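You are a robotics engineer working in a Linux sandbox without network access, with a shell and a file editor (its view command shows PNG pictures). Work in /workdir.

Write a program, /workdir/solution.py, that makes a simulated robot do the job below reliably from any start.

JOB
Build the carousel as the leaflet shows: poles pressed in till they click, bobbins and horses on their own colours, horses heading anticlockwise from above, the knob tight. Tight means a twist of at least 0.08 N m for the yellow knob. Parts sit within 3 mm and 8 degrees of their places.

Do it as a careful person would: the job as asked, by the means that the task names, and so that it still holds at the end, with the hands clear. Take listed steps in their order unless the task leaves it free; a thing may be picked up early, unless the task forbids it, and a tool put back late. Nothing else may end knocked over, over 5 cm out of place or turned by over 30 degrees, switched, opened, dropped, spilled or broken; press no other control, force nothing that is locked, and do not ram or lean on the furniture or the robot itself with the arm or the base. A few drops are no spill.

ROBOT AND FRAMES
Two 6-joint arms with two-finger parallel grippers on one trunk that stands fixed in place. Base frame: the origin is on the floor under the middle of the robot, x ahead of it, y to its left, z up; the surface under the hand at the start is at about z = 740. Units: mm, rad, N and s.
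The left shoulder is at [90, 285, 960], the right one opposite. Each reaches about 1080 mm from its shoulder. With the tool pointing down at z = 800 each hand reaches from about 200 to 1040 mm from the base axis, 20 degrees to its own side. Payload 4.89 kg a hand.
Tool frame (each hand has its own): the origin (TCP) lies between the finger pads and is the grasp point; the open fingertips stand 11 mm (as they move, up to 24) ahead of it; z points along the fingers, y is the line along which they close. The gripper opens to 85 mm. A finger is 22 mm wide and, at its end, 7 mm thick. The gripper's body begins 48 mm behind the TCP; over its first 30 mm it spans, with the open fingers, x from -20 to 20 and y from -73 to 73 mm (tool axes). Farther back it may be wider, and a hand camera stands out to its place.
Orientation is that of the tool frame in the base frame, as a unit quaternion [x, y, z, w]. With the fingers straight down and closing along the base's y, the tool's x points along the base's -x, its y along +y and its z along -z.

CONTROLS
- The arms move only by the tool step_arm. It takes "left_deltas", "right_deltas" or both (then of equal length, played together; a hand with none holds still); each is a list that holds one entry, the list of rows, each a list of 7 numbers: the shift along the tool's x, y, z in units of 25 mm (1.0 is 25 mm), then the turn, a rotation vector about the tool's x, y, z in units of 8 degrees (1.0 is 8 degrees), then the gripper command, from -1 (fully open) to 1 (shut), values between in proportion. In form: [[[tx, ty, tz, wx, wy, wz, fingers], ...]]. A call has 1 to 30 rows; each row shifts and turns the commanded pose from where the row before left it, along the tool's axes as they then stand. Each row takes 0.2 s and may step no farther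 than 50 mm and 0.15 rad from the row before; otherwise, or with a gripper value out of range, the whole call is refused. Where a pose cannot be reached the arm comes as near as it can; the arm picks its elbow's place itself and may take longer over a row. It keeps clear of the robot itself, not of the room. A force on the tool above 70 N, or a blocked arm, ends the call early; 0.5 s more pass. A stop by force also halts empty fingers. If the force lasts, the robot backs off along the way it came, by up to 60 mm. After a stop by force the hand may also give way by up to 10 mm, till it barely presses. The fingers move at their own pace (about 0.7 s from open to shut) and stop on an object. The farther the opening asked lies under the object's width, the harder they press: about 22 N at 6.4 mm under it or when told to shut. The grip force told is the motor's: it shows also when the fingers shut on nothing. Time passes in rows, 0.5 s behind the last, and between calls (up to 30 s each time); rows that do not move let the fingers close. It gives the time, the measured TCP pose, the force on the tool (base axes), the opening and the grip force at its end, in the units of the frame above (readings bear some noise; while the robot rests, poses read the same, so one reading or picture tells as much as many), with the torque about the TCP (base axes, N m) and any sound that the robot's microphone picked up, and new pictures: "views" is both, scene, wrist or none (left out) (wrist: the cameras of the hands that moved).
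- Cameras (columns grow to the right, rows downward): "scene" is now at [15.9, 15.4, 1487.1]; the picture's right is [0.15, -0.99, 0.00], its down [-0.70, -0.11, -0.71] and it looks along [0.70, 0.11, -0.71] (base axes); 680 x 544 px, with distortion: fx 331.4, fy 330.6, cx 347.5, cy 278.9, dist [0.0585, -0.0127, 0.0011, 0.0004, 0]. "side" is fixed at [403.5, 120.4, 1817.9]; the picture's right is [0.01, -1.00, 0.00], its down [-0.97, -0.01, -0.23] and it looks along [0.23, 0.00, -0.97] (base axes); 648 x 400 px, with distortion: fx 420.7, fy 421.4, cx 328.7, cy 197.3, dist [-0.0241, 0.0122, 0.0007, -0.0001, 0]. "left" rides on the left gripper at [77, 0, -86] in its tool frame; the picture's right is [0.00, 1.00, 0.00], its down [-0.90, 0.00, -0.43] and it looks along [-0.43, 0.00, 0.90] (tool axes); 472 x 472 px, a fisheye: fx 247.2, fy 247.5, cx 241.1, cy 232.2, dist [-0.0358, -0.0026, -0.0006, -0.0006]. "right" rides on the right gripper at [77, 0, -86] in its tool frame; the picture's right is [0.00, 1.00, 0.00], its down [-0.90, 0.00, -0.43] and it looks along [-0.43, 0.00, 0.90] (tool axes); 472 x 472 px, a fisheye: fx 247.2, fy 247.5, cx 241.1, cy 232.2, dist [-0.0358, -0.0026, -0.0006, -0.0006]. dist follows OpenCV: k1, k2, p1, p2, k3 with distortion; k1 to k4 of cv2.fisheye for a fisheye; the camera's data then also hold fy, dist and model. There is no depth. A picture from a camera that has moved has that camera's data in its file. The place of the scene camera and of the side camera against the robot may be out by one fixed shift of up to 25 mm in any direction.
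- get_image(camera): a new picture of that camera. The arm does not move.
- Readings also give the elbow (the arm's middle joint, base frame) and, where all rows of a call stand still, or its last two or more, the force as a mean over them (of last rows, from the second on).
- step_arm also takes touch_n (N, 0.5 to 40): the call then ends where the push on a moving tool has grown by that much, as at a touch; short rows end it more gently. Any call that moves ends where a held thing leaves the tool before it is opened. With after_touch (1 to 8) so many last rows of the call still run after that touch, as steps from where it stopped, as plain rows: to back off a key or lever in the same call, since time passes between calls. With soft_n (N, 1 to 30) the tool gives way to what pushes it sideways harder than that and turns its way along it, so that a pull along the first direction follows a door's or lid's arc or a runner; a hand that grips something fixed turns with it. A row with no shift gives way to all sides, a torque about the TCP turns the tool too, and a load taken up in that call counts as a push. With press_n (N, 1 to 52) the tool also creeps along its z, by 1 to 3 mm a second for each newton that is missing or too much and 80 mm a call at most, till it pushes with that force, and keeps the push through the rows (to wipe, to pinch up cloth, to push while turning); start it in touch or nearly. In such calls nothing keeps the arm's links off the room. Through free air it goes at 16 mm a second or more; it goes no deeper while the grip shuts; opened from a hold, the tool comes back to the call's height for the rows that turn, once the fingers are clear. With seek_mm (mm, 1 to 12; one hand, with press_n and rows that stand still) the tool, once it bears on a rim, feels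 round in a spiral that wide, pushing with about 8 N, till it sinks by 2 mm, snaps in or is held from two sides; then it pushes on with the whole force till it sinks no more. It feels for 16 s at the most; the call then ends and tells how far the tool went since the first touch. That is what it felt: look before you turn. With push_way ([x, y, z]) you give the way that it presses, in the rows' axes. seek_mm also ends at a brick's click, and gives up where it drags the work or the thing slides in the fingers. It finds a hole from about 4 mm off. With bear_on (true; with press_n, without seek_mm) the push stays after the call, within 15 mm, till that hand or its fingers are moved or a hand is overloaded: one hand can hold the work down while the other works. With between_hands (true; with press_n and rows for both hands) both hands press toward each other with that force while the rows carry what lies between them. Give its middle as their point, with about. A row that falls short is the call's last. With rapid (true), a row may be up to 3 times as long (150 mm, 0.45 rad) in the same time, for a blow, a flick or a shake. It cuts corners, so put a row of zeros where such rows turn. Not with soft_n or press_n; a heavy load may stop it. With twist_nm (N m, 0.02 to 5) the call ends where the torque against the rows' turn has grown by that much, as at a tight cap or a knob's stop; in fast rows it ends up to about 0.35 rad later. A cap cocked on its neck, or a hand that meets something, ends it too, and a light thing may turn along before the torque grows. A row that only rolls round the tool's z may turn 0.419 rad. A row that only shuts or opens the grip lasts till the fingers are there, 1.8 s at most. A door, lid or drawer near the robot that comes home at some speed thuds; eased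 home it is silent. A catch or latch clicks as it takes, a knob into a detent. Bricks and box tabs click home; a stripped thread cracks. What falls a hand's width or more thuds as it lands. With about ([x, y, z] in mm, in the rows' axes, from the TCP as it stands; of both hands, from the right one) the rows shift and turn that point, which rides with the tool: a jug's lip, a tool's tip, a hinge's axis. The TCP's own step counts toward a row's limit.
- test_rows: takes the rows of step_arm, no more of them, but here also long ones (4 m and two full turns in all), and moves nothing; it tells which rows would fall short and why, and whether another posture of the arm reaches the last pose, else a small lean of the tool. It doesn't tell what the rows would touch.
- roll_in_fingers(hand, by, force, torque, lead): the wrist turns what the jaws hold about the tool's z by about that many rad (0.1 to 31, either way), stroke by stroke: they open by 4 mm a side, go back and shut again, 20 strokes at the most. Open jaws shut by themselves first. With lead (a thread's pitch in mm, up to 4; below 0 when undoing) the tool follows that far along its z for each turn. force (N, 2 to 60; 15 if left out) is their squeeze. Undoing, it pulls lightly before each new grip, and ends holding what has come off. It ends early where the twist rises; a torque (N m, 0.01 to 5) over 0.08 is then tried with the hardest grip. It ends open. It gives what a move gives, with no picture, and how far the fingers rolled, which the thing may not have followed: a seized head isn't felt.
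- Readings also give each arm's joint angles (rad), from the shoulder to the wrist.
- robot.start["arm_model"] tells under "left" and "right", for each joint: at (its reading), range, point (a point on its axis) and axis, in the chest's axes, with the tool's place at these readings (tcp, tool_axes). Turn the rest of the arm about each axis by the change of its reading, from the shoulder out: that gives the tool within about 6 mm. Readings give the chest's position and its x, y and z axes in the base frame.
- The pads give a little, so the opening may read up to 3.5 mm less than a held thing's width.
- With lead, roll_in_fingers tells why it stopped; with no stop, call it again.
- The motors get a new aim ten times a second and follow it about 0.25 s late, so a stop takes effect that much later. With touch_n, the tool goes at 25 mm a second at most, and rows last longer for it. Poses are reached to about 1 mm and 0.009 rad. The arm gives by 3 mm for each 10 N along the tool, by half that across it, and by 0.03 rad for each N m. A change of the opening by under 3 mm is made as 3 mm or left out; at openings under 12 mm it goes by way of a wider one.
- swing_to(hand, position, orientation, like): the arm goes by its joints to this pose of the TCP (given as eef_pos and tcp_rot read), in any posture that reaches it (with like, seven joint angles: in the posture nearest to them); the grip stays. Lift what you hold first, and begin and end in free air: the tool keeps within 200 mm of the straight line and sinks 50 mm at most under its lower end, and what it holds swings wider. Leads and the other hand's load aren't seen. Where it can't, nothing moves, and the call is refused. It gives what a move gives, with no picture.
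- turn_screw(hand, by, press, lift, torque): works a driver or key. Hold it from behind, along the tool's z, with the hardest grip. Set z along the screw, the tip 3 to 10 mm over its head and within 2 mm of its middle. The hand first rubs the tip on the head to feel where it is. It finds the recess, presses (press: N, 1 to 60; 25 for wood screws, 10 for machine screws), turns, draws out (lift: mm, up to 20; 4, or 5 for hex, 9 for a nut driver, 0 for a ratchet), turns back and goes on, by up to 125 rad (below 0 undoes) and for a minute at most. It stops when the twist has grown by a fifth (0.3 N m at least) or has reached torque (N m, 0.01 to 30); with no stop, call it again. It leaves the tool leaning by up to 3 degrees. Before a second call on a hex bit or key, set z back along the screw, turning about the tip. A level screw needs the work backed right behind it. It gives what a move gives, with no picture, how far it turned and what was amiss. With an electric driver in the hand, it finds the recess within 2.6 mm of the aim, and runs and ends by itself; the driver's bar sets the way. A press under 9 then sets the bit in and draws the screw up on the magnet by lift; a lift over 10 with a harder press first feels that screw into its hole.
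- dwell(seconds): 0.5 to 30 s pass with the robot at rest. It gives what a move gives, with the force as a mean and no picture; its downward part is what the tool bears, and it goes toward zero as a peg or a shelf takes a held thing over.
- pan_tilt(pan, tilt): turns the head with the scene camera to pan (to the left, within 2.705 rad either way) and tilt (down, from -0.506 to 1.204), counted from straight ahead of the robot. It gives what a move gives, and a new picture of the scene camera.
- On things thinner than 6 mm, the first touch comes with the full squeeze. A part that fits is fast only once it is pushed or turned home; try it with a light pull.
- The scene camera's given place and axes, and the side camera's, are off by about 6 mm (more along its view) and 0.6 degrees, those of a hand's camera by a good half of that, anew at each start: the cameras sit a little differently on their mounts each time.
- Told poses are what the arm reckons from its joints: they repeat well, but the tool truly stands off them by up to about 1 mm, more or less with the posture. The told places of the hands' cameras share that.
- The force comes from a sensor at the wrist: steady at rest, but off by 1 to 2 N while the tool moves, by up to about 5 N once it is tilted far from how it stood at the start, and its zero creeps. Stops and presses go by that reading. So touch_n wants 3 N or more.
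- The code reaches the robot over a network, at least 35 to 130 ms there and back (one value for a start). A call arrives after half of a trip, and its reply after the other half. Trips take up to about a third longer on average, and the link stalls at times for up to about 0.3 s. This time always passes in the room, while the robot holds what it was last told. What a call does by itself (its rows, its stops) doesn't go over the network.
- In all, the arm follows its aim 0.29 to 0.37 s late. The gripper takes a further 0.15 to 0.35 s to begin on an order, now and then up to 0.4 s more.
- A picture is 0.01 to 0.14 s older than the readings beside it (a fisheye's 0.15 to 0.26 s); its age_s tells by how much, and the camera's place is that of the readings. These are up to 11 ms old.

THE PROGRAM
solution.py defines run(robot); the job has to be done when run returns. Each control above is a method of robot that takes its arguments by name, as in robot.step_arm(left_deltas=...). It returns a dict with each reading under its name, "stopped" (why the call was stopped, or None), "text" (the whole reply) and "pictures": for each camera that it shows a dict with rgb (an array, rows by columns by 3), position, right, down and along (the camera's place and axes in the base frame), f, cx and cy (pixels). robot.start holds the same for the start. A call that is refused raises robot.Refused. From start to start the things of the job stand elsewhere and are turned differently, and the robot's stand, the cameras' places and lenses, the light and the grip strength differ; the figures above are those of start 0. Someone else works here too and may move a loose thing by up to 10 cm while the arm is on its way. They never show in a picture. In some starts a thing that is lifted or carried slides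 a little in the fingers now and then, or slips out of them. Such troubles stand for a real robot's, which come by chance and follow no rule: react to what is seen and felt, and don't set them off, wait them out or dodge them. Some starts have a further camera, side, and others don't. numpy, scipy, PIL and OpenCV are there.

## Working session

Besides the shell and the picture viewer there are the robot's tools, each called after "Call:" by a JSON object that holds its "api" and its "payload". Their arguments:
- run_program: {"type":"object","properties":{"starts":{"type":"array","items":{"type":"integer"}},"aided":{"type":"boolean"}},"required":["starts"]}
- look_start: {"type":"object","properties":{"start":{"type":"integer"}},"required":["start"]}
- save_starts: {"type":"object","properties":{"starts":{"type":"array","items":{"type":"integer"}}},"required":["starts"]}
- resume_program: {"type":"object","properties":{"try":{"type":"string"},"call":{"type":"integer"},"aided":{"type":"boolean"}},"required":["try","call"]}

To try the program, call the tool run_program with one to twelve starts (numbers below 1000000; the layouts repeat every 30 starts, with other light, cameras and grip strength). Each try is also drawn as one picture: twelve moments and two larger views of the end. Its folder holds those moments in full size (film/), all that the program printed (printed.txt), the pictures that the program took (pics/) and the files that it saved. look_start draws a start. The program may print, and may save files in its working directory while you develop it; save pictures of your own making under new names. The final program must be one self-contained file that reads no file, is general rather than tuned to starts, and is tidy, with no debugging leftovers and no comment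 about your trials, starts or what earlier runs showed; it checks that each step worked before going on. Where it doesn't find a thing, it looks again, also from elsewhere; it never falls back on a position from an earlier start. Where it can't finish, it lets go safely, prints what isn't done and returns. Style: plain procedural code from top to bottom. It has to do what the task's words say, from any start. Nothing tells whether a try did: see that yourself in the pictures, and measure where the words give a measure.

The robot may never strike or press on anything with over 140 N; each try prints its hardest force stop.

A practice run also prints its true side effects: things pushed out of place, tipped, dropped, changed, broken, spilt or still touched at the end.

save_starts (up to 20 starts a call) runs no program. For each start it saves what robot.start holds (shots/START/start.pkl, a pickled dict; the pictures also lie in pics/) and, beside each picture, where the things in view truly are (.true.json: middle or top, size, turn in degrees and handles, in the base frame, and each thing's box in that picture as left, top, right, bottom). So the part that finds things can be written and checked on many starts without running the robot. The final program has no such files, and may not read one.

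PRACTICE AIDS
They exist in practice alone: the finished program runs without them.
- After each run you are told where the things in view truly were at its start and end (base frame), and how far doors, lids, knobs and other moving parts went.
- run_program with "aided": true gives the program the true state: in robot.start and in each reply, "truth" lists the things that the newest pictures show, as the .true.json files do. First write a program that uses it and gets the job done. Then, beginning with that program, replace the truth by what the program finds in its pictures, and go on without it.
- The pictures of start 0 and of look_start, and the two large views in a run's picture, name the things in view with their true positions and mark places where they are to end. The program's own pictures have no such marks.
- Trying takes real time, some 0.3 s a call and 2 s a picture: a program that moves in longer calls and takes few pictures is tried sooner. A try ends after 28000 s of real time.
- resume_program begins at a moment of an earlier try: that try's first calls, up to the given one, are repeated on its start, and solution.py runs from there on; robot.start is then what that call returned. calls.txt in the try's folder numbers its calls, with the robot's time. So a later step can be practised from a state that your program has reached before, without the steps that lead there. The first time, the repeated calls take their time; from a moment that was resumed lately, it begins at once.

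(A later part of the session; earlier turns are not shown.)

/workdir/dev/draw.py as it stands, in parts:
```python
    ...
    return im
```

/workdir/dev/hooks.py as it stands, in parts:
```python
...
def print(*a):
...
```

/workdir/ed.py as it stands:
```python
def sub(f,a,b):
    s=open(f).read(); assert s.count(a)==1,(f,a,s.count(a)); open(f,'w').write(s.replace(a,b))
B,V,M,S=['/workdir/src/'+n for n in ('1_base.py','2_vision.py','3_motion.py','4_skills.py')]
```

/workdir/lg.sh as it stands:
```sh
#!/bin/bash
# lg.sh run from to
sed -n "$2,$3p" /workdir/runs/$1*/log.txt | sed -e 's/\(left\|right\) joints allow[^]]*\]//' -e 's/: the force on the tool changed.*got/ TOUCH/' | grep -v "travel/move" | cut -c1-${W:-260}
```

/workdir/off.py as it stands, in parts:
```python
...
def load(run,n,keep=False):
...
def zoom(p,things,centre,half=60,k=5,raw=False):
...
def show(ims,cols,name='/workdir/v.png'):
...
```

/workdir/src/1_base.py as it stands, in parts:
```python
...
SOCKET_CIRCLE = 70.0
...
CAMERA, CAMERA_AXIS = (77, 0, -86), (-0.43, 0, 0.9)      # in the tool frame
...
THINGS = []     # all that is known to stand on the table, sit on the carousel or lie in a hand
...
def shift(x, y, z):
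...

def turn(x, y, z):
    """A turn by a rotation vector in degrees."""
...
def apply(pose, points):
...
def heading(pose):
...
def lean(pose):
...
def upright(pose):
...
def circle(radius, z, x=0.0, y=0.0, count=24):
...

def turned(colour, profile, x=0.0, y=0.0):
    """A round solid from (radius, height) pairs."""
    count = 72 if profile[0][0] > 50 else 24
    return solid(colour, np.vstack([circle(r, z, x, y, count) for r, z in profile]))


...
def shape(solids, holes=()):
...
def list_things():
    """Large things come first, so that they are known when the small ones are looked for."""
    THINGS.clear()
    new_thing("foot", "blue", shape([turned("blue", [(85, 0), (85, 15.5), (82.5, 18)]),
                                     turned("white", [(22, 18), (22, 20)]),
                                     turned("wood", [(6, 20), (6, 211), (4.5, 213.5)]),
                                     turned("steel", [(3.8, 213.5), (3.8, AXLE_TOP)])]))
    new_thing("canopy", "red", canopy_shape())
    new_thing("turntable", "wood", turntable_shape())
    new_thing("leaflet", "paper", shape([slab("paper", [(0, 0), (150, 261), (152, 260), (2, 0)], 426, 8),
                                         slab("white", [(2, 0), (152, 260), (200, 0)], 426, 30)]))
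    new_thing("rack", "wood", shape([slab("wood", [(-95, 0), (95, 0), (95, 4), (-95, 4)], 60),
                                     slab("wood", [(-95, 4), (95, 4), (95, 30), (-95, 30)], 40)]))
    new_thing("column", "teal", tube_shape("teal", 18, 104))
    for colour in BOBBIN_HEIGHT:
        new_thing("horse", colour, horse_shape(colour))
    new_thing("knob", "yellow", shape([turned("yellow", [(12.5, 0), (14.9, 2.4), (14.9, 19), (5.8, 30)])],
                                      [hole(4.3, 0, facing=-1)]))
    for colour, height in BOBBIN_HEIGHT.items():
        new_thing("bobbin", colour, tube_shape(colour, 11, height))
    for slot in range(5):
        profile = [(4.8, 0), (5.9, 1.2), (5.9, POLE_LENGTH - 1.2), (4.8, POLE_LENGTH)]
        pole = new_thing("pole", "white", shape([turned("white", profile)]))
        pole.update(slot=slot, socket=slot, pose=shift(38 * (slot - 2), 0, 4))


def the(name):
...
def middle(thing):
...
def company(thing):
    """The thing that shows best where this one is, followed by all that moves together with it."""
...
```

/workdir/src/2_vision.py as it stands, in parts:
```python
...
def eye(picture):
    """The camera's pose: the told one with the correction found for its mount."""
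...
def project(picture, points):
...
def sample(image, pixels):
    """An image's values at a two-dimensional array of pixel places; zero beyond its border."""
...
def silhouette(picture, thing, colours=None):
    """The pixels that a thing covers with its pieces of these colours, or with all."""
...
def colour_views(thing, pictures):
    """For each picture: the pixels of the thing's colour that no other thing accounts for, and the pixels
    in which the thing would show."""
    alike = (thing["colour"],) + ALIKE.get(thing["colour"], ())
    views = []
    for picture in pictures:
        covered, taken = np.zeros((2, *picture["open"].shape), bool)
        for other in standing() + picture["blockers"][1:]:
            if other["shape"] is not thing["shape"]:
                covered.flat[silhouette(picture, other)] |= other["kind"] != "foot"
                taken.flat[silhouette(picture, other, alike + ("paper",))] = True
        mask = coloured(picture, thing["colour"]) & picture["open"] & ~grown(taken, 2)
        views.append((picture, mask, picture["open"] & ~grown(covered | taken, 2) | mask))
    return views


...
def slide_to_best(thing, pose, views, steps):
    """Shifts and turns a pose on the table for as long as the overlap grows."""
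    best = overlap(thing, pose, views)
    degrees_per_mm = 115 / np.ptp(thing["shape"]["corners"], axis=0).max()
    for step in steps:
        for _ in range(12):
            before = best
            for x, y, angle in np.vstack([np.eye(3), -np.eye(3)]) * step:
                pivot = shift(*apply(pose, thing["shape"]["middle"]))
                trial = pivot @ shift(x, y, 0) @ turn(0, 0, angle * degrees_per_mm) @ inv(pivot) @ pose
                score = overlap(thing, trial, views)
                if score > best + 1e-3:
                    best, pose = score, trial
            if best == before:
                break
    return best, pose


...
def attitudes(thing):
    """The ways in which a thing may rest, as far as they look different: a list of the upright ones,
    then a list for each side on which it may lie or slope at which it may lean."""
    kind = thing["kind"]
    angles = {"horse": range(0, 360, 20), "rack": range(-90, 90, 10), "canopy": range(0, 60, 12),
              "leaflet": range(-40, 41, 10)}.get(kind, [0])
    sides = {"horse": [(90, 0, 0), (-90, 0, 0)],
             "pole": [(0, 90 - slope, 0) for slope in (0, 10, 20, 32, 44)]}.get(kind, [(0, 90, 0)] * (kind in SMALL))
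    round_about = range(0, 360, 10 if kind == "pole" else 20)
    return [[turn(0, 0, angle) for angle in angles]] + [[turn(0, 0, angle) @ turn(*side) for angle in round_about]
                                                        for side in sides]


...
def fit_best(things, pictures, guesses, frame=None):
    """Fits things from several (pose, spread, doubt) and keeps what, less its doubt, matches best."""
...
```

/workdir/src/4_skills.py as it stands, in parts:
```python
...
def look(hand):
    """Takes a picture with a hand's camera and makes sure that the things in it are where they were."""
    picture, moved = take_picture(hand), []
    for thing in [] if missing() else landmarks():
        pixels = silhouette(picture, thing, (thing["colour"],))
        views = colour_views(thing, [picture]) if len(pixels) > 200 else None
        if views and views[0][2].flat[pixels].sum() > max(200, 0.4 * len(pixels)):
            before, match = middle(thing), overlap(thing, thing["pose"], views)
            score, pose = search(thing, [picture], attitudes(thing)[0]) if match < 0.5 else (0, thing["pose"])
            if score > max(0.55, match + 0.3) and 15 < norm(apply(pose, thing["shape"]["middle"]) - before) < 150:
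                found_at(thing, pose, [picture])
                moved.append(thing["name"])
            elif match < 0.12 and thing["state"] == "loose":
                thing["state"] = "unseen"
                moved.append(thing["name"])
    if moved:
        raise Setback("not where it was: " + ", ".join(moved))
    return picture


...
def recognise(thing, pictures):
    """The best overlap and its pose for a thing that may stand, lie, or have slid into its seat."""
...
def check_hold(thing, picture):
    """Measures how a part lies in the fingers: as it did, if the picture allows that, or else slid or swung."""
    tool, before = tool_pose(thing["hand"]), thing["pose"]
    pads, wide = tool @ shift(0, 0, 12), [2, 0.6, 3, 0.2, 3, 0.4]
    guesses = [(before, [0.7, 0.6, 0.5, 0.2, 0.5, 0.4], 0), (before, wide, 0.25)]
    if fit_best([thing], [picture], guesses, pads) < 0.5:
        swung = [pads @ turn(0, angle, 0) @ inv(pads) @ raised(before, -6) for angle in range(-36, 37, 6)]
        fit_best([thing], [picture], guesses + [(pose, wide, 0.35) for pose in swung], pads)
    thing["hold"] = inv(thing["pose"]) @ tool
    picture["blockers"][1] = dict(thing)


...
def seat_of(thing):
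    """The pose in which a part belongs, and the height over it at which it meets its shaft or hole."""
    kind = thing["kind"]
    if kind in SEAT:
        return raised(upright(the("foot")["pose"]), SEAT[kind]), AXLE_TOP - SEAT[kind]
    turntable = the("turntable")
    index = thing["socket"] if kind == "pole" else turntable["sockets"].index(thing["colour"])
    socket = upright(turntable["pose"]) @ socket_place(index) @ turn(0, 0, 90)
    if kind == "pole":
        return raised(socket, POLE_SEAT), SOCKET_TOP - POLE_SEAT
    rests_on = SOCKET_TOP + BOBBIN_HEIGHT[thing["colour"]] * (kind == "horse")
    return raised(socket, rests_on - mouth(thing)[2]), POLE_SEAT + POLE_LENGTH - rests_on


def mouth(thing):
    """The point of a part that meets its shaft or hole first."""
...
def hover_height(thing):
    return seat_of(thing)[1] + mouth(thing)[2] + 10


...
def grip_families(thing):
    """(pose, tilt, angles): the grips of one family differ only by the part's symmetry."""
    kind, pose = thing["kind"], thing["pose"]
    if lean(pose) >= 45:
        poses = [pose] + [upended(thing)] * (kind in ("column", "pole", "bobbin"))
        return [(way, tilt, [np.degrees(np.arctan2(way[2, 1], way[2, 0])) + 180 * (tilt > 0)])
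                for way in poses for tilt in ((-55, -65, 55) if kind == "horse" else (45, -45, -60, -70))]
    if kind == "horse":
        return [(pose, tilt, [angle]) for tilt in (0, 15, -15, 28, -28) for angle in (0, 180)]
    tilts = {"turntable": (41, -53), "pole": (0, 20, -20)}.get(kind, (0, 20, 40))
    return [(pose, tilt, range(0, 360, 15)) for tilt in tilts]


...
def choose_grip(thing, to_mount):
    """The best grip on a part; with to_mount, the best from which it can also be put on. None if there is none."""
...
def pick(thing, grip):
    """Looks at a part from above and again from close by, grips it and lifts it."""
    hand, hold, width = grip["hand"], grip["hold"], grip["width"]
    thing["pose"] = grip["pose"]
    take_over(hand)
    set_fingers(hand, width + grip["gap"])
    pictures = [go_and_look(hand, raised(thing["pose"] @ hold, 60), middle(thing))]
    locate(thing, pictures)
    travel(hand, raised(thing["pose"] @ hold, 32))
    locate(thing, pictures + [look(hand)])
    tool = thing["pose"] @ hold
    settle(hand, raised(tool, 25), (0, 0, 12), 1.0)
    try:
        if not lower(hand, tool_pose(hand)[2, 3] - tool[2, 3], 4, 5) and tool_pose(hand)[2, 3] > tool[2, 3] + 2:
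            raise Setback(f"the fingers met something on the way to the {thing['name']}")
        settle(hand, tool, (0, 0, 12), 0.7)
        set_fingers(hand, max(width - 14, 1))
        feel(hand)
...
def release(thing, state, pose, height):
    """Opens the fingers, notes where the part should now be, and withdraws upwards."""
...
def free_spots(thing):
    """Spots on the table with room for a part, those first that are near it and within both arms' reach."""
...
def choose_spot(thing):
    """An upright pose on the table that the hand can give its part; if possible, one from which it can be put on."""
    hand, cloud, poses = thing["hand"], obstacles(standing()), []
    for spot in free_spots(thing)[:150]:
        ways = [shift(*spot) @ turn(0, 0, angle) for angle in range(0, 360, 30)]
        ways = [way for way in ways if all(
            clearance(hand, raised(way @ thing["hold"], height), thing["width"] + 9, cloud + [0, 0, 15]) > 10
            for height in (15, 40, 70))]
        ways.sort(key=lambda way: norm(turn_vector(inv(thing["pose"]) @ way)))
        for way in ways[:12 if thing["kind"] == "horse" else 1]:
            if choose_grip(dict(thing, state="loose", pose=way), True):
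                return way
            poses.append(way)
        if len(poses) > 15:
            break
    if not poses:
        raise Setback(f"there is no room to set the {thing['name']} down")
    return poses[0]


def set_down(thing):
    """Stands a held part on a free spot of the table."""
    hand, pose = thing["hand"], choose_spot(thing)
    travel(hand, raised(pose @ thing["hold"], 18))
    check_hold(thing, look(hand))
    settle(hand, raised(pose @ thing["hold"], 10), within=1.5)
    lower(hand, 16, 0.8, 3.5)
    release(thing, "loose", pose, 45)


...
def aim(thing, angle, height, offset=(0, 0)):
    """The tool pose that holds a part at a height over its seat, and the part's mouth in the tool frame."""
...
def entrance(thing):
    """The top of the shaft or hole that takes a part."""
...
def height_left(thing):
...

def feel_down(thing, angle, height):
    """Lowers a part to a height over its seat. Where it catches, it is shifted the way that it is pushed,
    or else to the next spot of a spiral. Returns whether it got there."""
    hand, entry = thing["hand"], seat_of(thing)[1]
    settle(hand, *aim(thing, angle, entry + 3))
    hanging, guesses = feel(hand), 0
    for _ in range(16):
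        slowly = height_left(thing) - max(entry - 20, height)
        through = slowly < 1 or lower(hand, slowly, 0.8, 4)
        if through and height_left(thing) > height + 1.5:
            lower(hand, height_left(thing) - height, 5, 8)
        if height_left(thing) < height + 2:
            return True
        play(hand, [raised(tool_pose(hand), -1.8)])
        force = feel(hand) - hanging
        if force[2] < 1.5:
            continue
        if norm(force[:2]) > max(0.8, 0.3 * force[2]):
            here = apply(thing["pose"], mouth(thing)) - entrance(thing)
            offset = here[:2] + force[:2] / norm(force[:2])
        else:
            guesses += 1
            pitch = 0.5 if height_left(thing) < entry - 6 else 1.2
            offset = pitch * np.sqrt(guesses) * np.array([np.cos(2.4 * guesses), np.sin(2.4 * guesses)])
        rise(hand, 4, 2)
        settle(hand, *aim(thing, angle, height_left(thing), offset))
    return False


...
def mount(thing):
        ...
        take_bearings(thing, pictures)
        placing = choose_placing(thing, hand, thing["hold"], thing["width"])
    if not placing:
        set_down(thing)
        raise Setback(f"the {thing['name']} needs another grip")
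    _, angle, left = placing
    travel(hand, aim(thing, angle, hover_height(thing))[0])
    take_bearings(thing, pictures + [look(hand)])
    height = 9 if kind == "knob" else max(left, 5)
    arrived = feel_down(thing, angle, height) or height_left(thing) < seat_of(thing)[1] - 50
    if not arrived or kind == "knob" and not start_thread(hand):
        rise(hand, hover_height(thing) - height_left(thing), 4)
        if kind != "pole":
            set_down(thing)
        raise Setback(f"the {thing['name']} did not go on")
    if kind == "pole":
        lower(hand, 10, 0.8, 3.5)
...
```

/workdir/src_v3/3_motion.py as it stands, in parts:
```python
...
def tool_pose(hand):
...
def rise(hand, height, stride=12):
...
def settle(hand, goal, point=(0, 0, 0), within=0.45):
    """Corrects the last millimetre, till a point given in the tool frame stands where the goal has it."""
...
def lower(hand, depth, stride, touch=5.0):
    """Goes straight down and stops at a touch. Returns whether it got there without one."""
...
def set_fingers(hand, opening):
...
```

```bash
cd /workdir && cat slides.py; cat > t2.py <<'EOF'
from off import *
ims=[]
for ns in ((176,179,182),(231,234,237)):
    P=[load('019_start4',n) for n in ns]
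    t=[t for t in THINGS if t['state']=='unseen'][0]
    V=colour_views(t,P)
    sc,t['pose']=recognise(t,P)
    for p,m,u in V:
        q=dict(p); im=p['rgb'].copy(); im[m]=(im[m]*[1,.3,.3]).astype(np.uint8); im[~u]=(im[~u]*[.6,.6,1]).astype(np.uint8); q['rgb']=im
        ims.append(zoom(q,[t],middle(t),130,2))
show(ims,3)
EOF
python3 t2.py
```

```text
import sys,glob,re,numpy as np
for f in sorted(sum((glob.glob(f'/workdir/runs/{p}*/log.txt') for p in sys.argv[1:]),[])):
    seen=set(); n=0
    for l in open(f):
        m=re.match(r'\s+fit (.*) held 1 pics \[(\d+)\] share (\S+) moved \[(.*?)\] .*TRUE-err \[(.*?)\] tilt (\d+)',l)
        if m and m[2] not in seen:
            seen.add(m[2]); n+=1
            e=np.array(m[5].split(),float)-np.array(m[4].split(),float)
            if abs(e[2])>2 or np.hypot(*e[:2])>2.3 or int(m[6])>2: print(f.split('/')[-2],m[1],m[2],'share',m[3],'true-assumed',(-e).round(1),'tilt',m[6])
```

View /workdir/v.png

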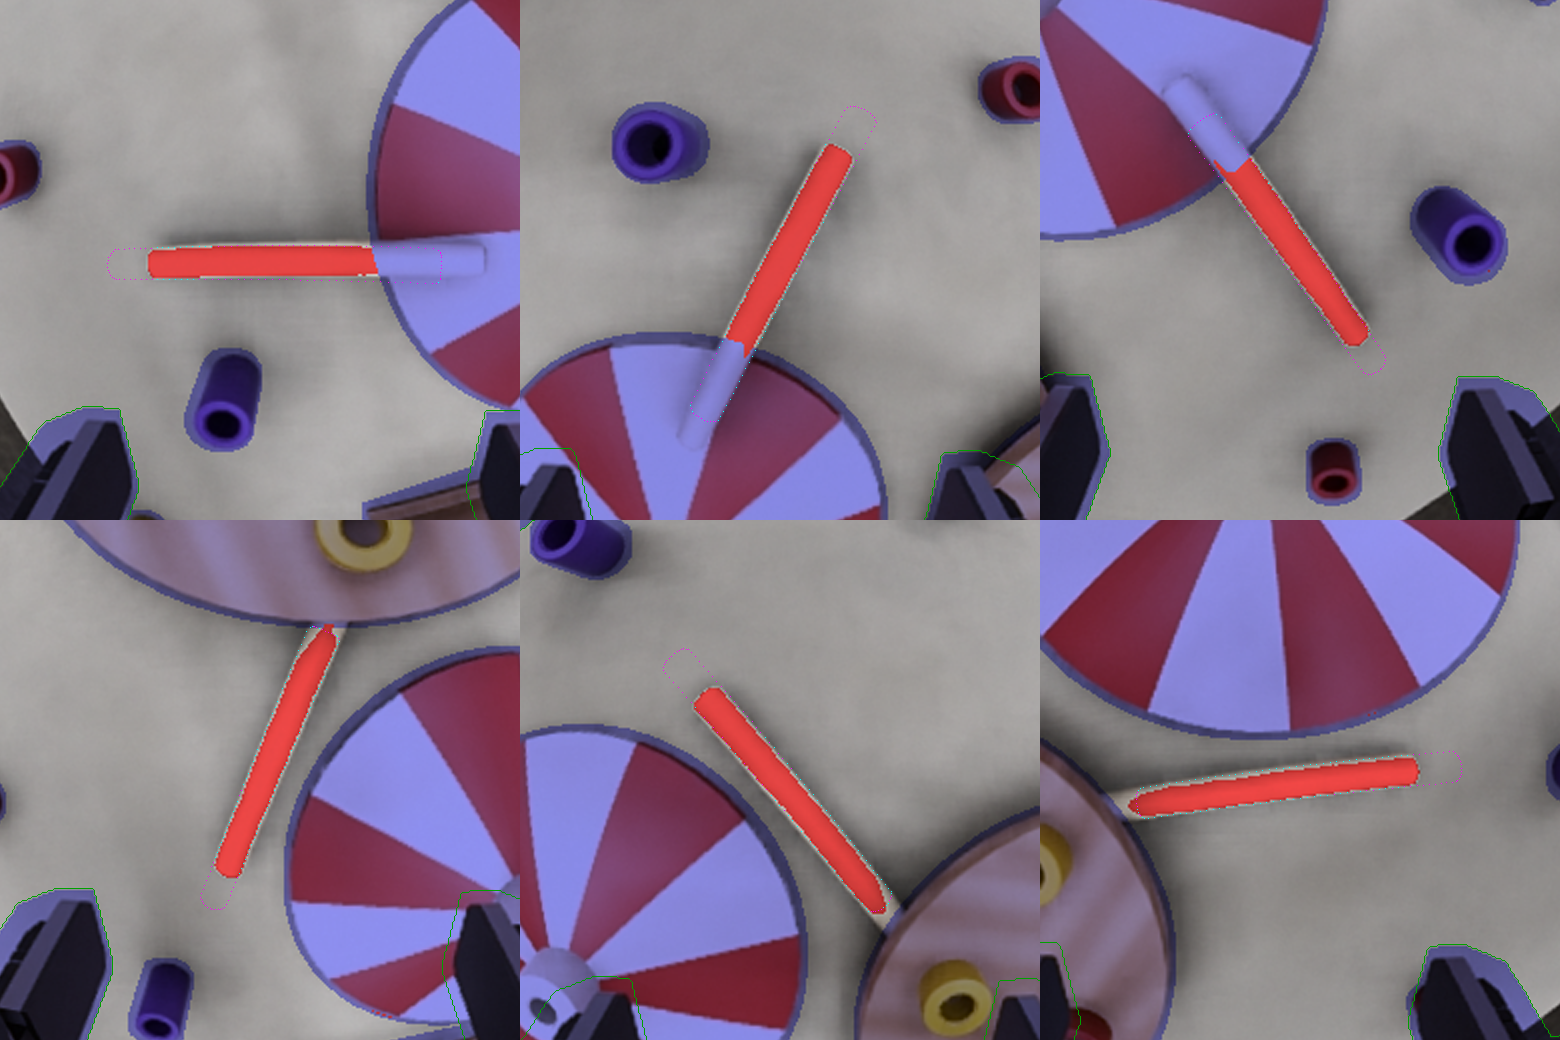

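```bash
cd /workdir && python3 slides.py 008 014 015 016 019; echo; W=175 ./lg.sh 019_start2 222 228; W=175 ./lg.sh 019_start2 364 392 | grep -v "^#"; echo;  W=175 ./lg.sh 019_start2 798 935 | grep  "knob\|PRINT"
```

```text
014_start2 pole 122 share 0.94 true-assumed [-0.2  0.8  4.1] tilt 0
014_start2 pole 125 share 0.98 true-assumed [-0.6  0.7  4. ] tilt 0
014_start2 pole 161 share 0.98 true-assumed [-0.2  0.9  4.9] tilt 0
014_start2 pole 164 share 0.93 true-assumed [-0.7  0.4  5.1] tilt 0
014_start2 red bobbin 300 share 0.88 true-assumed [0.5 0.1 3.5] tilt 0
014_start2 red bobbin 303 share 0.80 true-assumed [-0.3  0.5  2.4] tilt 1
014_start2 purple bobbin 380 share 0.80 true-assumed [0.2 0.5 2.4] tilt 1
014_start2 purple bobbin 383 share 0.98 true-assumed [0.4 0.5 3.6] tilt 1
014_start2 yellow bobbin 405 share 0.94 true-assumed [-0.8  0.2  3.8] tilt 0
014_start2 yellow bobbin 408 share 0.80 true-assumed [-0.7 -0.6  3.6] tilt 1
014_start2 canopy 573 share 0.93 true-assumed [-0.1  0.2  2.5] tilt 0
014_start2 canopy 576 share 0.95 true-assumed [-0.7  0.5  3.3] tilt 0
014_start9 pole 130 share 0.96 true-assumed [0.3 0.4 2.1] tilt 1
014_start9 yellow bobbin 401 share 0.78 true-assumed [0.5 0.5 3.6] tilt 0
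014_start9 yellow bobbin 404 share 0.81 true-assumed [-1.  -1.   3.3] tilt 0
015_start9 yellow horse 567 share 0.52 true-assumed [-0.4 -0.1 -3.6] tilt 2
016_start21 pole 176 share 0.97 true-assumed [ 1.5 -1.8  0.5] tilt 1
016_start21 green bobbin 396 share 0.90 true-assumed [ 2.1 -1.1  0.3] tilt 1
016_start21 green horse 573 share 0.90 true-assumed [-0.2  0.8  4.2] tilt 3
016_start21 orange horse 606 share 0.83 true-assumed [-1.8 -1.7  1.2] tilt 0
019_start0 pole 129 share 0.90 true-assumed [-0.9 -1.4 -7.6] tilt 2
019_start0 pole 132 share 0.90 true-assumed [ 2.6 -1.2 -7.8] tilt 1
019_start0 pole 257 share 1.00 true-assumed [ 1.7  0.1 -7.4] tilt 1
019_start0 pole 260 share 1.00 true-assumed [ 3.7 -1.2 -5.7] tilt 1
019_start0 red horse 634 share 0.69 true-assumed [-1.2  0.1  2.2] tilt 0
019_start2 column 137 share 0.82 true-assumed [1.3 0.1 0.4] tilt 180
019_start2 column 140 share 0.79 true-assumed [ 1.  -0.4  0.7] tilt 180
019_start2 green horse 557 share 0.86 true-assumed [ 0.9 -0.6  2.2] tilt 1

   fit turntable mounted 4 pics [201] share 0.88 moved [-0.3 -0.1 -1.4] [-0.   0.   0.2] at [688.   20.2 758.1] lean 0.0 TRUE-err [ 0.   0.2 -0.9] tilt 0
   fitF turntable mounted 4 pics [201] share 1.00 moved [-0.3 -0.1  0.3] [ 0. -0.  0.] at [687.7  20.1 758.4] lean 0.0 TRUE-err [-0.3  0.1 -0.6] tilt 0
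   search red bobbin 0.06 [848. -52. 740.] lean 0 TRUE-err [  2. -14.   0.] tilt 0 dt 0.0
PRINT Trying again: not where it was: red bobbin.
   route 43 dt 1.8
   fit red bobbin loose 1 pics [332] share 0.90 moved [ 0.4 -0.3 -0. ] [ 0.  -0.   0.5] at [845.2 -39.1 740. ] lean 0.0 TRUE-err [-0.8 -1.1 -0. ] tilt 0
   fit red bobbin loose 1 pics [332] share 0.90 moved [ 0.4 -0.4 -0. ] [ 0.  -0.  -0.2] at [845.2 -39.1 740. ] lean 0.0 TRUE-err [-0.8 -1.1 -0. ] tilt 0
   search red bobbin 0.80 [ 789. -107.  740.] lean 0 TRUE-err [-1.  0.  0.] tilt 0 dt 0.0
PRINT Trying again: not where it was: red bobbin.
===== red bobbin call 335 real 837
   grip red bobbin (True,) ('right', 'tilt 0', 'gap', 20, 'merit 19.2', 'roll 3') dt 2.4
   fit red bobbin loose 1 pics [338] share 0.94 moved [ 0.3 -0.1  0. ] [-0. -0. -0.] at [ 789.3 -107.1  740. ] lean 0.0 TRUE-err [-0.7 -0.1  0. ] tilt 0
   fit red bobbin loose 1 pics [338] share 0.96 moved [ 0.3 -0.1  0. ] [-0. -0. -0.] at [ 789.3 -107.1  740. ] lean 0.0 TRUE-err [-0.7 -0.1  0. ] tilt 0
   search rack 0.75 [ 766. -402.  740.] lean 0  dt 0.1
PRINT Trying again: not where it was: rack.
===== red bobbin call 341 real 847
   grip red bobbin (True,) ('right', 'tilt 0', 'gap', 20, 'merit 19.4', 'roll -1') dt 2.5
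   fit red bobbin loose 1 pics [344] share 1.00 moved [-0.   0.2  0. ] [-0. -0.  0.] at [ 789.3 -106.8  740. ] lean 0.0 TRUE-err [-0.7  0.2  0. ] tilt 0
   fit red bobbin loose 1 pics [344] share 1.00 moved [-0.   0.2  0. ] [-0. -0.  0.] at [ 789.3 -106.8  740. ] lean 0.0 TRUE-err [-0.7  0.2  0. ] tilt 0
   fit red bobbin loose 1 pics [344, 347] share 0.65 moved [-0.3 -0.3 -0. ] [-0.   0.   0.3] at [ 789.  -107.2  740. ] lean 0.0 TRUE-err [-1.  -0.2 -0. ] tilt 0
   fit red bobbin held 1 pics [355] share 0.90 moved [-1.2 -0.1 -1.3] [ 0.3 -1.2 -0. ] at [720.  -39.5 911.1] lean 1.3 TRUE-err [-0.2 -0.6 -0.9] tilt 0
   fit red bobbin held 1 pics [355] share 0.93 moved [-0.9 -0.1 -1.7] [ 1.1 -3.5 -0. ] at [720.8 -39.3 910.7] lean 3.8 TRUE-err [ 0.1 -0.6 -1.3] tilt 0
   fit turntable mounted 8 pics [355] share 0.88 moved [ 0.   0.  -0.6] [-0.   0.   0.3] at [688.8  20.8 758.9] lean 0.0 TRUE-err [-0.2 -0.2 -0.1] tilt 0
   fitF turntable mounted 8 pics [355] share 1.00 moved [0.1 0.2 0. ] [-0. -0. -0.] at [688.9  21.  758.9] lean 0.0 TRUE-err [-0.1 -0.  -0.1] tilt 0

PRINT CHAOS drop knob at [689.9 272.  782.2]
PRINT Trying again: the knob slipped out of the fingers.
   search knob 0.83 [733. 316. 740.] lean 0  dt 0.1
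   search knob 0.88 [744.8 313.8 754.9] lean 90  dt 0.2
   search knob 0.83 [732. 315. 740.] lean 0  dt 0.1
   search knob 0.88 [743.6 309.7 754.9] lean 90  dt 0.1
   fit knob loose 1 pics [732, 735, 738] share 0.34 moved [ 0.5 -0.4  0. ] [-0.   0.   2.6] at [744.4 309.9 754.9] lean 90.0 
   fit knob loose 1 pics [732, 735, 738] share 0.31 moved [ 0.1 -0.2  0.5] [-5.3 -6.9  4.4] at [744.  310.7 757.6] lean 98.4 
===== knob call 738 real 1473
   grip knob (True,) None dt 0.0
   grip knob (False,) ('left', 'tilt 45', 'gap', 20, 'merit 3.3', 'roll 25') dt 0.0
   fit knob loose 1 pics [742] share 0.29 moved [-1.2  0.7 -0. ] [0.  0.  2.4] at [743.5 311.2 754.9] lean 90.0 
   fit knob loose 1 pics [742] share 0.46 moved [ 1.1  0.6 -0. ] [ 0.   0.  -1.4] at [744.  312.1 754.9] lean 90.0 
   fit knob loose 1 pics [742, 745] share 0.44 moved [ 0.1 -0.3  0. ] [-0.  -0.  -1.4] at [744.  311.4 754.9] lean 90.0 
PRINT Trying again: the knob does not stand as it did.
   search knob 0.83 [731. 315. 740.] lean 0  dt 0.1
   search knob 0.88 [744.9 310.5 754.9] lean 90  dt 0.1
   search knob 0.83 [732. 315. 740.] lean 0  dt 0.1
   search knob 0.88 [744.3 311.6 754.9] lean 90  dt 0.2
   fit knob loose 1 pics [759, 762, 765] share 0.15 moved [ 2.3 -0.7  0. ] [-0.   0.   1.5] at [746.7 311.3 754.9] lean 90.0 
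   fit knob loose 1 pics [759, 762, 765] share 0.18 moved [ 2.7 -1.1  2.8] [-0.4  1.8  1.4] at [747.1 310.9 757.3] lean 88.4 
===== knob call 765 real 1502
   grip knob (True,) None dt 0.1
   grip knob (False,) ('left', 'tilt 45', 'gap', 20, 'merit 3.4', 'roll 18') dt 0.1
   fit knob loose 1 pics [769] share 0.38 moved [-2.8  0.9 -0. ] [-0.  0. -1.] at [743.9 311.9 754.9] lean 90.0 
   fit knob loose 1 pics [769] share 0.29 moved [ 1.2 -1.1  0. ] [-0.  -0.   1.8] at [743.5 310.7 754.9] lean 90.0 
PRINT Trying again: the knob does not stand as it did.
   search knob 0.83 [733. 315. 740.] lean 0  dt 0.1
   search knob 0.89 [744.5 309.5 754.9] lean 90  dt 0.1
   search knob 0.83 [733. 315. 740.] lean 0  dt 0.1
   search knob 0.88 [743.6 309.7 754.9] lean 90  dt 0.1
   fit knob loose 1 pics [783, 786, 789] share 0.33 moved [ 0.4 -0.3  0. ] [-0.  -0.   2.9] at [744.3 310.1 754.9] lean 90.0 
   fit knob loose 1 pics [783, 786, 789] share 0.39 moved [ 0.1 -0.2  0.6] [-6.9 -6.4  3.2] at [743.9 310.4 757.8] lean 98.6 
===== knob call 789 real 1528
   grip knob (True,) None dt 0.1
   grip knob (False,) ('left', 'tilt 45', 'gap', 20, 'merit 3.3', 'roll 25') dt 0.1
   fit knob loose 1 pics [793] share 0.35 moved [-1.2  0.7 -0. ] [0.  0.  3.8] at [743.4 311.7 754.9] lean 90.0 
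   fit knob loose 1 pics [793] share 0.49 moved [ 0.9  0.6 -0. ] [ 0.   0.  -2.7] at [743.7 311.9 754.9] lean 90.0 
   fit knob loose 1 pics [793, 796] share 0.47 moved [ 0.2 -0.1  0. ] [-0.  -0.   0.8] at [744.  312.  754.9] lean 90.0 
   grip knob (True,) ('right', 'tilt 0', 'gap', 20, 'merit 32.3', 'roll -5') dt 0.9
   fit knob held 1 pics [807] share 0.44 moved [ 0.1  0.6 -0. ] [0.  0.1 0. ] at [596.5 199.5 758.6] lean 0.4 
   fit knob held 1 pics [807] share 0.23 moved [1.9 1.2 1.2] [-0.1 -7.7  0. ] at [600.3 200.1 759.9] lean 7.6 
   fit knob held 1 pics [807] share 0.44 moved [ 0.1  0.6 -0. ] [0.  0.1 0. ] at [596.5 199.5 758.6] lean 0.4 
   fit knob held 1 pics [807] share 0.23 moved [1.9 1.2 1.2] [-0.1 -7.7  0. ] at [600.3 200.1 759.9] lean 7.6 
   fit knob held 1 pics [807] share 0.08 moved [-8.   1.3  1.1] [0.1 0.9 0.1] at [603.6 200.3 755.4] lean 35.0 
   fit knob held 1 pics [807] share 0.14 moved [-6.9  1.3  1.3] [ 0.  -2.6  0. ] at [603.1 200.2 755.2] lean 32.6 
   fit knob held 1 pics [807] share 0.00 moved [-4.8  0.5  1.6] [0.  1.4 0. ] at [601.7 199.4 754.2] lean 22.6 
   fit knob held 1 pics [807] share 0.00 moved [-3.2  0.6  2.1] [0.  0.7 0. ] at [600.9 199.5 754.3] lean 17.3 
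   fit knob held 1 pics [807] share 0.00 moved [-1.8  0.9  2.2] [ 0.1 -0.4  0.1] at [600.  199.9 754.3] lean 12.3 
   fit knob held 1 pics [807] share 0.49 moved [-3.3  0.6 -0.4] [0.1 6.  0. ] at [594.2 199.5 751.8] lean 0.3 
   fit knob held 1 pics [807] share 0.46 moved [-2.4  0.4 -1.1] [ 0.1 -0.2  0. ] at [594.1 199.4 751.5] lean 0.3 
   fit knob held 1 pics [807] share 0.33 moved [-1.5  0.3 -1.4] [ 0. -2.  0.] at [592.9 199.3 751.8] lean 4.1 
   fit knob held 1 pics [807] share 0.29 moved [-0.7  0.4 -1.2] [ 0.  -0.2  0. ] at [590.8 199.3 753. ] lean 11.8 
   fit knob held 1 pics [807] share 0.50 moved [ 0.6  0.5 -0.6] [-0.  -0.2 -0. ] at [589.7 199.4 754.7] lean 17.9 
   fit knob held 1 pics [807] share 0.07 moved [6.7 0.9 4.4] [-0.   2.8 -0. ] at [592.9 199.9 761.4] lean 26.8 
   fit knob held 1 pics [807] share 0.35 moved [8.2 1.  3.8] [-0.   3.2 -0. ] at [592.3 199.9 762.6] lean 33.3 
   fit knob held 1 pics [807] share 0.58 moved [9.3 0.9 3.1] [-0.   1.6 -0. ] at [591.9 199.9 763.6] lean 37.7 
   grip knob (True,) ('right', 'tilt 0', 'gap', 20, 'merit 32.3', 'roll -5') dt 1.0
   search knob 0.96 [610. 196. 740.] lean 0  dt 0.0
   fit knob loose 1 pics [818] share 0.25 moved [ 5.7 -3.6  0. ] [0.  0.  0.4] at [601.7 196.4 740. ] lean 0.0 
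   fit knob loose 1 pics [818] share 1.00 moved [-0.2  0.3 -0. ] [ 0.  -0.   0.7] at [609.8 196.3 740. ] lean 0.0 
PRINT Trying again: the knob is not quite where it was.
===== knob call 818 real 1561
   grip knob (True,) ('left', 'tilt 0', 'gap', 20, 'merit 32.3', 'roll -2') dt 0.8
   fit knob loose 1 pics [824] share 1.00 moved [-0.3  1.2 -0. ] [ 0.  -0.  -1.4] at [609.4 197.4 740. ] lean 0.0 
   fit knob loose 1 pics [824] share 1.00 moved [-0.3 -0.8 -0. ] [ 0.  -0.  -1.7] at [609.4 197.4 740. ] lean 0.0 
   fit knob loose 1 pics [824, 827] share 1.00 moved [-0.2 -0.1 -0. ] [ 0.   0.  -0.5] at [609.2 197.3 740. ] lean 0.0 
   fit knob held 1 pics [835] share 1.00 moved [-1.2  0.8  0.5] [0.7 0.6 0. ] at [635.8  80.9 985.5] lean 0.9 
   fit knob held 1 pics [835] share 0.98 moved [-0.6  0.2  1.6] [ 1.9  1.6 -0. ] at [636.1  80.6 986.6] lean 2.5 
   fit knob held 1 pics [838] share 0.93 moved [ 0.  -0.1 -0. ] [0.5 0.4 0. ] at [688.1  20.3 976.4] lean 0.4 
   fit knob held 1 pics [838] share 0.93 moved [ 0.2 -0.3  0.4] [1.  0.8 0. ] at [688.2  20.2 976.8] lean 1.0 
```

```bash
cd /workdir && grep -n "search rack\|fit rack" runs/019_start2/log.txt | cut -c1-150; grep -n "fit column loose\|fit yellow bobbin loose" runs/019_start2/log.txt runs/019_start0/log.txt | cut -c1-130; cat > t2.py <<'EOF'
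from off import *
ims=[]
P=[load('019_start2',n) for n in (783,786,789,793,796)]
t=the('knob')
for p in P: ims.append(zoom(p,[t],middle(t),45,4))
p=load('019_start2',807); ims.append(zoom(p,[t],middle(t),60,3))
p=load('019_start2',204); t=the('red bobbin'); ims.append(zoom(p,[t],middle(t),90,2))
p=load('019_start2',341); t=the('rack'); ims.append(zoom(p,[t],middle(t),90,2))
show(ims,4)
EOF
python3 t2.py
```

```text
17:   search rack 0.73 [ 766. -386.  740.] lean 0  dt 4.4
36:   search rack 0.76 [ 768. -386.  740.] lean 0  dt 4.1
169:   fit rack loose 6 pics [155] share 0.92 moved [-0.4  0.6 -0. ] [-0.  0. -0.] at [ 767.6 -385.4  740. ] lean 0.0 
170:   fit rack loose 6 pics [155] share 0.92 moved [-0.4  0.6 -0. ] [-0.  0. -0.] at [ 767.6 -385.4  740. ] lean 0.0 
173:   fit rack loose 6 pics [155, 158] share 0.96 moved [-0.4  0.2 -0. ] [-0.  0. -0.] at [ 767.3 -385.3  740. ] lean 0.0 
203:   fit rack loose 5 pics [185] share 0.94 moved [ 0.2  0.3 -0. ] [-0.  0.  0.] at [ 767.4 -385.   740. ] lean 0.0 
204:   fit rack loose 5 pics [185] share 0.94 moved [ 0.2  0.3 -0. ] [-0.  0.  0.] at [ 767.4 -385.   740. ] lean 0.0 
207:   fit rack loose 5 pics [185, 188] share 0.89 moved [-0.1 -0.1 -0. ] [-0.  0.  0.] at [ 767.3 -385.1  740. ] lean 0.0 
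261:   fit rack loose 4 pics [238] share 0.95 moved [ 0.5 -0.1 -0. ] [-0.  0. -0.] at [ 767.8 -385.2  740. ] lean 0.0 
262:   fit rack loose 4 pics [238] share 0.95 moved [ 0.5 -0.1 -0. ] [-0.  0. -0.] at [ 767.8 -385.2  740. ] lean 0.0 
265:   fit rack loose 4 pics [238, 241] share 0.93 moved [-0.2  0.1 -0. ] [-0.  0. -0.] at [ 767.6 -385.1  740. ] lean 0.0 
295:   fit rack loose 3 pics [269] share 0.90 moved [ 0.1  0.1 -0. ] [-0. -0.  0.] at [ 767.6 -385.   740. ] lean 0.0 
296:   fit rack loose 3 pics [269] share 0.90 moved [ 0.1  0.1 -0. ] [-0. -0.  0.] at [ 767.6 -385.   740. ] lean 0.0 
299:   fit rack loose 3 pics [269, 272] share 0.90 moved [-0.2 -0.  -0. ] [-0.  0.  0.] at [ 767.4 -385.   740. ] lean 0.0 
328:   fit rack loose 2 pics [299] share 0.93 moved [ 0.4  0.  -0. ] [-0.  0. -0.] at [ 767.8 -385.   740. ] lean 0.0 
329:   fit rack loose 2 pics [299] share 0.93 moved [ 0.4  0.  -0. ] [-0.  0. -0.] at [ 767.8 -385.   740. ] lean 0.0 
332:   fit rack loose 2 pics [299, 302] share 0.94 moved [-0.  -0.1 -0. ] [-0.  0. -0.] at [ 767.8 -385.1  740. ] lean 0.0 
375:   search rack 0.75 [ 766. -402.  740.] lean 0  dt 0.1
404:   search rack 0.60 [ 768. -384.  740.] lean 0  dt 0.2
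485:   search rack 0.80 [ 754. -412.  740.] lean 0  dt 0.1
610:   search rack 0.85 [ 768. -388.  740.] lean 0  dt 0.2
runs/019_start2/log.txt:100:   fit column loose 1 pics [85] share 0.96 moved [ 0.9 -0.9 -0. ] [ 0.  -0.  -1.1] at [592.2 179.2 740
runs/019_start2/log.txt:101:   fit column loose 1 pics [85] share 0.94 moved [-1.1 -0.9 -0. ] [ 0.  -0.  -0.8] at [592.2 179.2 740
runs/019_start2/log.txt:103:   fit column loose 1 pics [85, 88] share 0.92 moved [ 0.  -0.3 -0. ] [-0.  -0.  -4.4] at [592.2 178.9
runs/019_start2/log.txt:129:   fit column loose 1 pics [115, 118, 121] share 0.76 moved [ 0.6 -0.4  0. ] [ 0.  -0.  -0.2] at [630.
runs/019_start2/log.txt:130:   fit column loose 1 pics [115, 118, 121] share 0.78 moved [ 0.6 -0.5 -0.1] [ 5.9  1.4 -0.2] at [630.
runs/019_start2/log.txt:135:   fit column loose 1 pics [125] share 0.79 moved [-0.   0.1 -0. ] [-0.   0.  -0.1] at [529.1 204.  75
runs/019_start2/log.txt:136:   fit column loose 1 pics [125] share 0.77 moved [ 1.9  0.1 -0. ] [-0.   0.  -0.1] at [529.1 204.  75
runs/019_start2/log.txt:139:   fit column loose 1 pics [125, 128] share 0.86 moved [0.3 0.2 0. ] [-0.   0.   0.2] at [529.4 204.1 
runs/019_start2/log.txt:522:   fit yellow bobbin loose 1 pics [469] share 1.00 moved [ 1.1 -0.4 -0. ] [ 0. -0.  0.] at [503.  130.
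runs/019_start2/log.txt:523:   fit yellow bobbin loose 1 pics [469] share 1.00 moved [ 1.1 -0.4 -0. ] [ 0. -0.  0.] at [502.9 130.
runs/019_start2/log.txt:525:   fit yellow bobbin loose 1 pics [469, 472] share 0.79 moved [ 0.  -0.2 -0. ] [-0.   0.   2.4] at [50
runs/019_start0/log.txt:96:   fit column loose 1 pics [82] share 0.93 moved [0.2 0.6 0. ] [-0.  -0.  -0.7] at [566.5 440.5 740. ] 
runs/019_start0/log.txt:97:   fit column loose 1 pics [82] share 0.92 moved [0.2 0.6 0. ] [-0.  -0.   0.3] at [566.5 440.5 740. ] 
runs/019_start0/log.txt:99:   fit column loose 1 pics [82, 85] share 0.88 moved [ 0. -0.  0.] [0.  0.  3.8] at [566.5 440.5 740. ]
runs/019_start0/log.txt:570:   fit yellow bobbin loose 1 pics [550] share 1.00 moved [ 0.3  1.1 -0. ] [-0.  -0.   2.6] at [646.2 -
runs/019_start0/log.txt:571:   fit yellow bobbin loose 1 pics [550] share 1.00 moved [ 0.3  1.1 -0. ] [-0.  -0.   2.6] at [646.2 -
runs/019_start0/log.txt:573:   fit yellow bobbin loose 1 pics [550, 553] share 0.97 moved [ 0.  -0.1  0. ] [-0.  -0.   0.2] at [64
runs/019_start0/log.txt:598:   fit yellow bobbin loose 1 pics [579, 582, 585] share 0.77 moved [-0.1  0.4 -0. ] [0.  0.  0.1] at [
runs/019_start0/log.txt:599:   fit yellow bobbin loose 1 pics [579, 582, 585] share 0.81 moved [-0.1  0.4 -0. ] [-0.6  0.6  0.1] a
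runs/019_start0/log.txt:604:   fit yellow bobbin loose 1 pics [589] share 0.90 moved [ 0.8 -0.3 -0. ] [0.  0.  0.2] at [690.8 -85.
runs/019_start0/log.txt:605:   fit yellow bobbin loose 1 pics [589] share 0.90 moved [ 0.8 -0.3 -0. ] [0.  0.  0.2] at [690.8 -85.
runs/019_start0/log.txt:607:   fit yellow bobbin loose 1 pics [589, 592] share 0.81 moved [-0.2 -0.  -0. ] [ 0.   0.  -0.2] at [69
```

View /workdir/v.png

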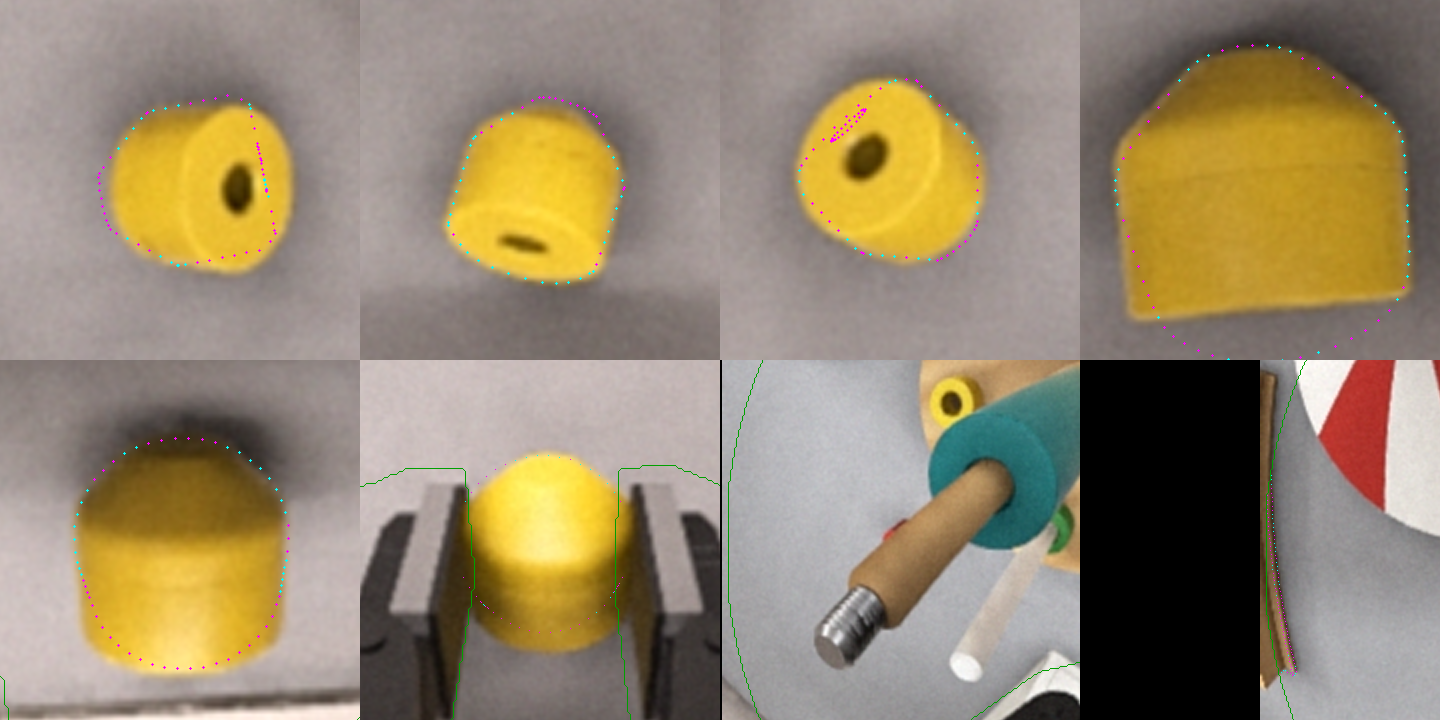

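```bash
cd /workdir && cat > e.py <<'EOF'
from ed import *
sub(B,'''def turned(colour, profile, x=0.0, y=0.0):''','''def turned(colour, profile, x=0.0, y=0.0, spacing=2.5):''')
sub(B,'''circle(r, z, x, y, count) for r, z in profile]))''','''circle(r, z, x, y, count) for r, z in profile]), spacing)''')
sub(B,'''shape([turned("white", profile)]))''','''shape([turned("white", profile, spacing=6)]))''')
sub(B,'''[(12.5, 0), (14.9, 2.4), (14.9, 19), (5.8, 30)]''','''[(14.9, 0), (14.9, 19.5), (5.8, 30)]''')
sub(V,'''                covered.flat[silhouette(picture, other)] |= other["kind"] != "foot"
''','''                covered.flat[silhouette(picture, other, ("wood", "steel") if other["kind"] == "foot" else None)] = True
''')
sub(V,'''    for step in steps:
        for _ in range(12):
            before = best
            for x, y, angle in np.vstack([np.eye(3), -np.eye(3)]) * step:
                pivot = shift(*apply(pose, thing["shape"]["middle"]))
''','''    for step in steps:
        for _ in range(12):
            before = best
            for x, y, angle in np.vstack([np.eye(3), -np.eye(3)]) * step:
                pivot = shift(*apply(pose, thing["shape"]["middle"])) @ turn(0, 0, heading(pose @ turn(0, 0, 90)))
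''')
sub(V,'''    sides = {"horse": [(90, 0, 0), (-90, 0, 0)],
''','''    sides = {"horse": [(90, 0, 0), (-90, 0, 0)], "knob": [(0, 90, 0), (0, 131, 0)],
''')
sub(S,'''        views = colour_views(thing, [picture]) if len(pixels) > 200 else None
''','''        in_sight = len(pixels) > 200 and sample(picture["lens"], project(picture, [[middle(thing)]])).all()
        views = colour_views(thing, [picture]) if in_sight else None
''')
sub(S,'''(45, -45, -60, -70))]''','''(45, -45, -60, -70, -86))]''')
sub(S,'''        set_fingers(hand, width + grip["gap"])
        rise(hand, 40)
        raise
''','''        set_fingers(hand, width + grip["gap"])
        rise(hand, 40)
        company(thing)[0]["state"] = "unseen"
        raise
''')
sub(S,'''    for spot in free_spots(thing)[:150]:
        ways = [shift(*spot) @ turn(0, 0, angle) for angle in range(0, 360, 30)]
''','''    tipped = turn(*thing["hold"][:3, 1] * -28 * (thing["kind"] == "knob" and lean(thing["hold"]) < 105))    # it rights itself
    for spot in free_spots(thing)[:150]:
        ways = [shift(*spot) @ turn(0, 0, angle) @ tipped for angle in range(0, 360, 30)]
''')
sub(S,'''    release(thing, "loose", pose, 45)''','''    release(thing, "loose", upright(pose), 45)''')
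sub(S,'''def feel_down(thing, angle, height):''','''def gauge(pole, angle):
    """A picture tells only the line on which the end of a held pole lies; a touch on its socket's rim tells where."""
    hand, entry = pole["hand"], seat_of(pole)[1]
    outward = (entrance(pole) - the("foot")["pose"][:3, 3])[:2] * 10 / SOCKET_CIRCLE
    settle(hand, *aim(pole, angle, hover_height(pole), outward), within=1.5)
    touched = not lower(hand, hover_height(pole) - entry + 9, 0.8, 3.5)
    if touched and abs(entry - height_left(pole)) > 1.5:
        sight = pole["pose"][:3, 3] - apply(tool_pose(hand), CAMERA)
        pole["hold"] = inv(shift(*sight * (entry - height_left(pole)) / sight[2]) @ pole["pose"]) @ tool_pose(hand)
    rise(hand, 5 if touched else 14, 2.5)


def feel_down(thing, angle, height):''')
sub(S,'''    height = 9 if kind == "knob" else max(left, 5)
''','''    if kind == "pole":
        gauge(thing, angle)
    height = 9 if kind == "knob" else max(left, 5)
''')
sub(S,'''    return seat_of(thing)[1] + mouth(thing)[2] + 10
''','''    return seat_of(thing)[1] + mouth(thing)[2] + (15 if thing["kind"] == "pole" else 10)
''')
sub(S,'''(before, wide, 0.25)]''','''(before, wide, 0.12 if thing["kind"] == "pole" else 0.25)]''')
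EOF
python3 e.py; cat > t2.py <<'EOF'
from off import *
import off
ims=[]
for run,ns in (('019_start4',(176,179,182)),('019_start4',(231,234,237)),('019_start2',(783,786,789))):
    P=[load(run,n) for n in ns]
    t=[t for t in THINGS if t['state']=='unseen'][0]
    sc,pose=recognise(t,P); t['pose']=pose; t['state']='loose'
    sh=fit_best([t],P,[(pose,[2,2,0,0,0,4],0),(pose,[3,3,4,4,4,4],.2*(abs(lean(pose)-90)<1))])
    print(sc,sh,lean(t['pose']),middle(t),[x['centre'] for x in P[0]['truth'] if t['name'] in x['name']])
    for p in P: ims.append(zoom(p,[t],middle(t),120,2) if t['kind']=='pole' else zoom(p,[t],middle(t),40,6))
    g=choose_grip(t,t['kind']=='pole'); print(g and (g['hand'],180-lean(g['hold']),180-lean(g['pose']@g['hold']),g['merit']))
t.update(state='held',hand=g['hand'],hold=g['hold'],width=30)
w=choose_spot(t); print(lean(w),180-lean(w@t['hold']))
show(ims,3)
EOF
python3 t2.py
```

```text
0.7702727383416534 0.8529411764705882 82.02579117421993 [ 657.88 -152.04  754.34] [[670.0, 36.0, 832.0], [658.0, -152.0, 754.0]]
('right', np.float64(45.0), np.float64(52.97420882578007), np.float64(17.477883996723993))
0.7617037096046098 0.9245283018867925 90.00000003948318 [695.01 -83.62 745.8 ] [[670.0, 36.0, 832.0], [694.0, -84.0, 746.0]]
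None
0.9569808369182636 0.9181818181818182 135.099093710004 [728.53 316.21 753.3 ] []
('left', np.float64(85.99999999999999), np.float64(49.09909371000401), np.float64(-6.816274701585378))
27.999999999999996 57.999999999999986
```

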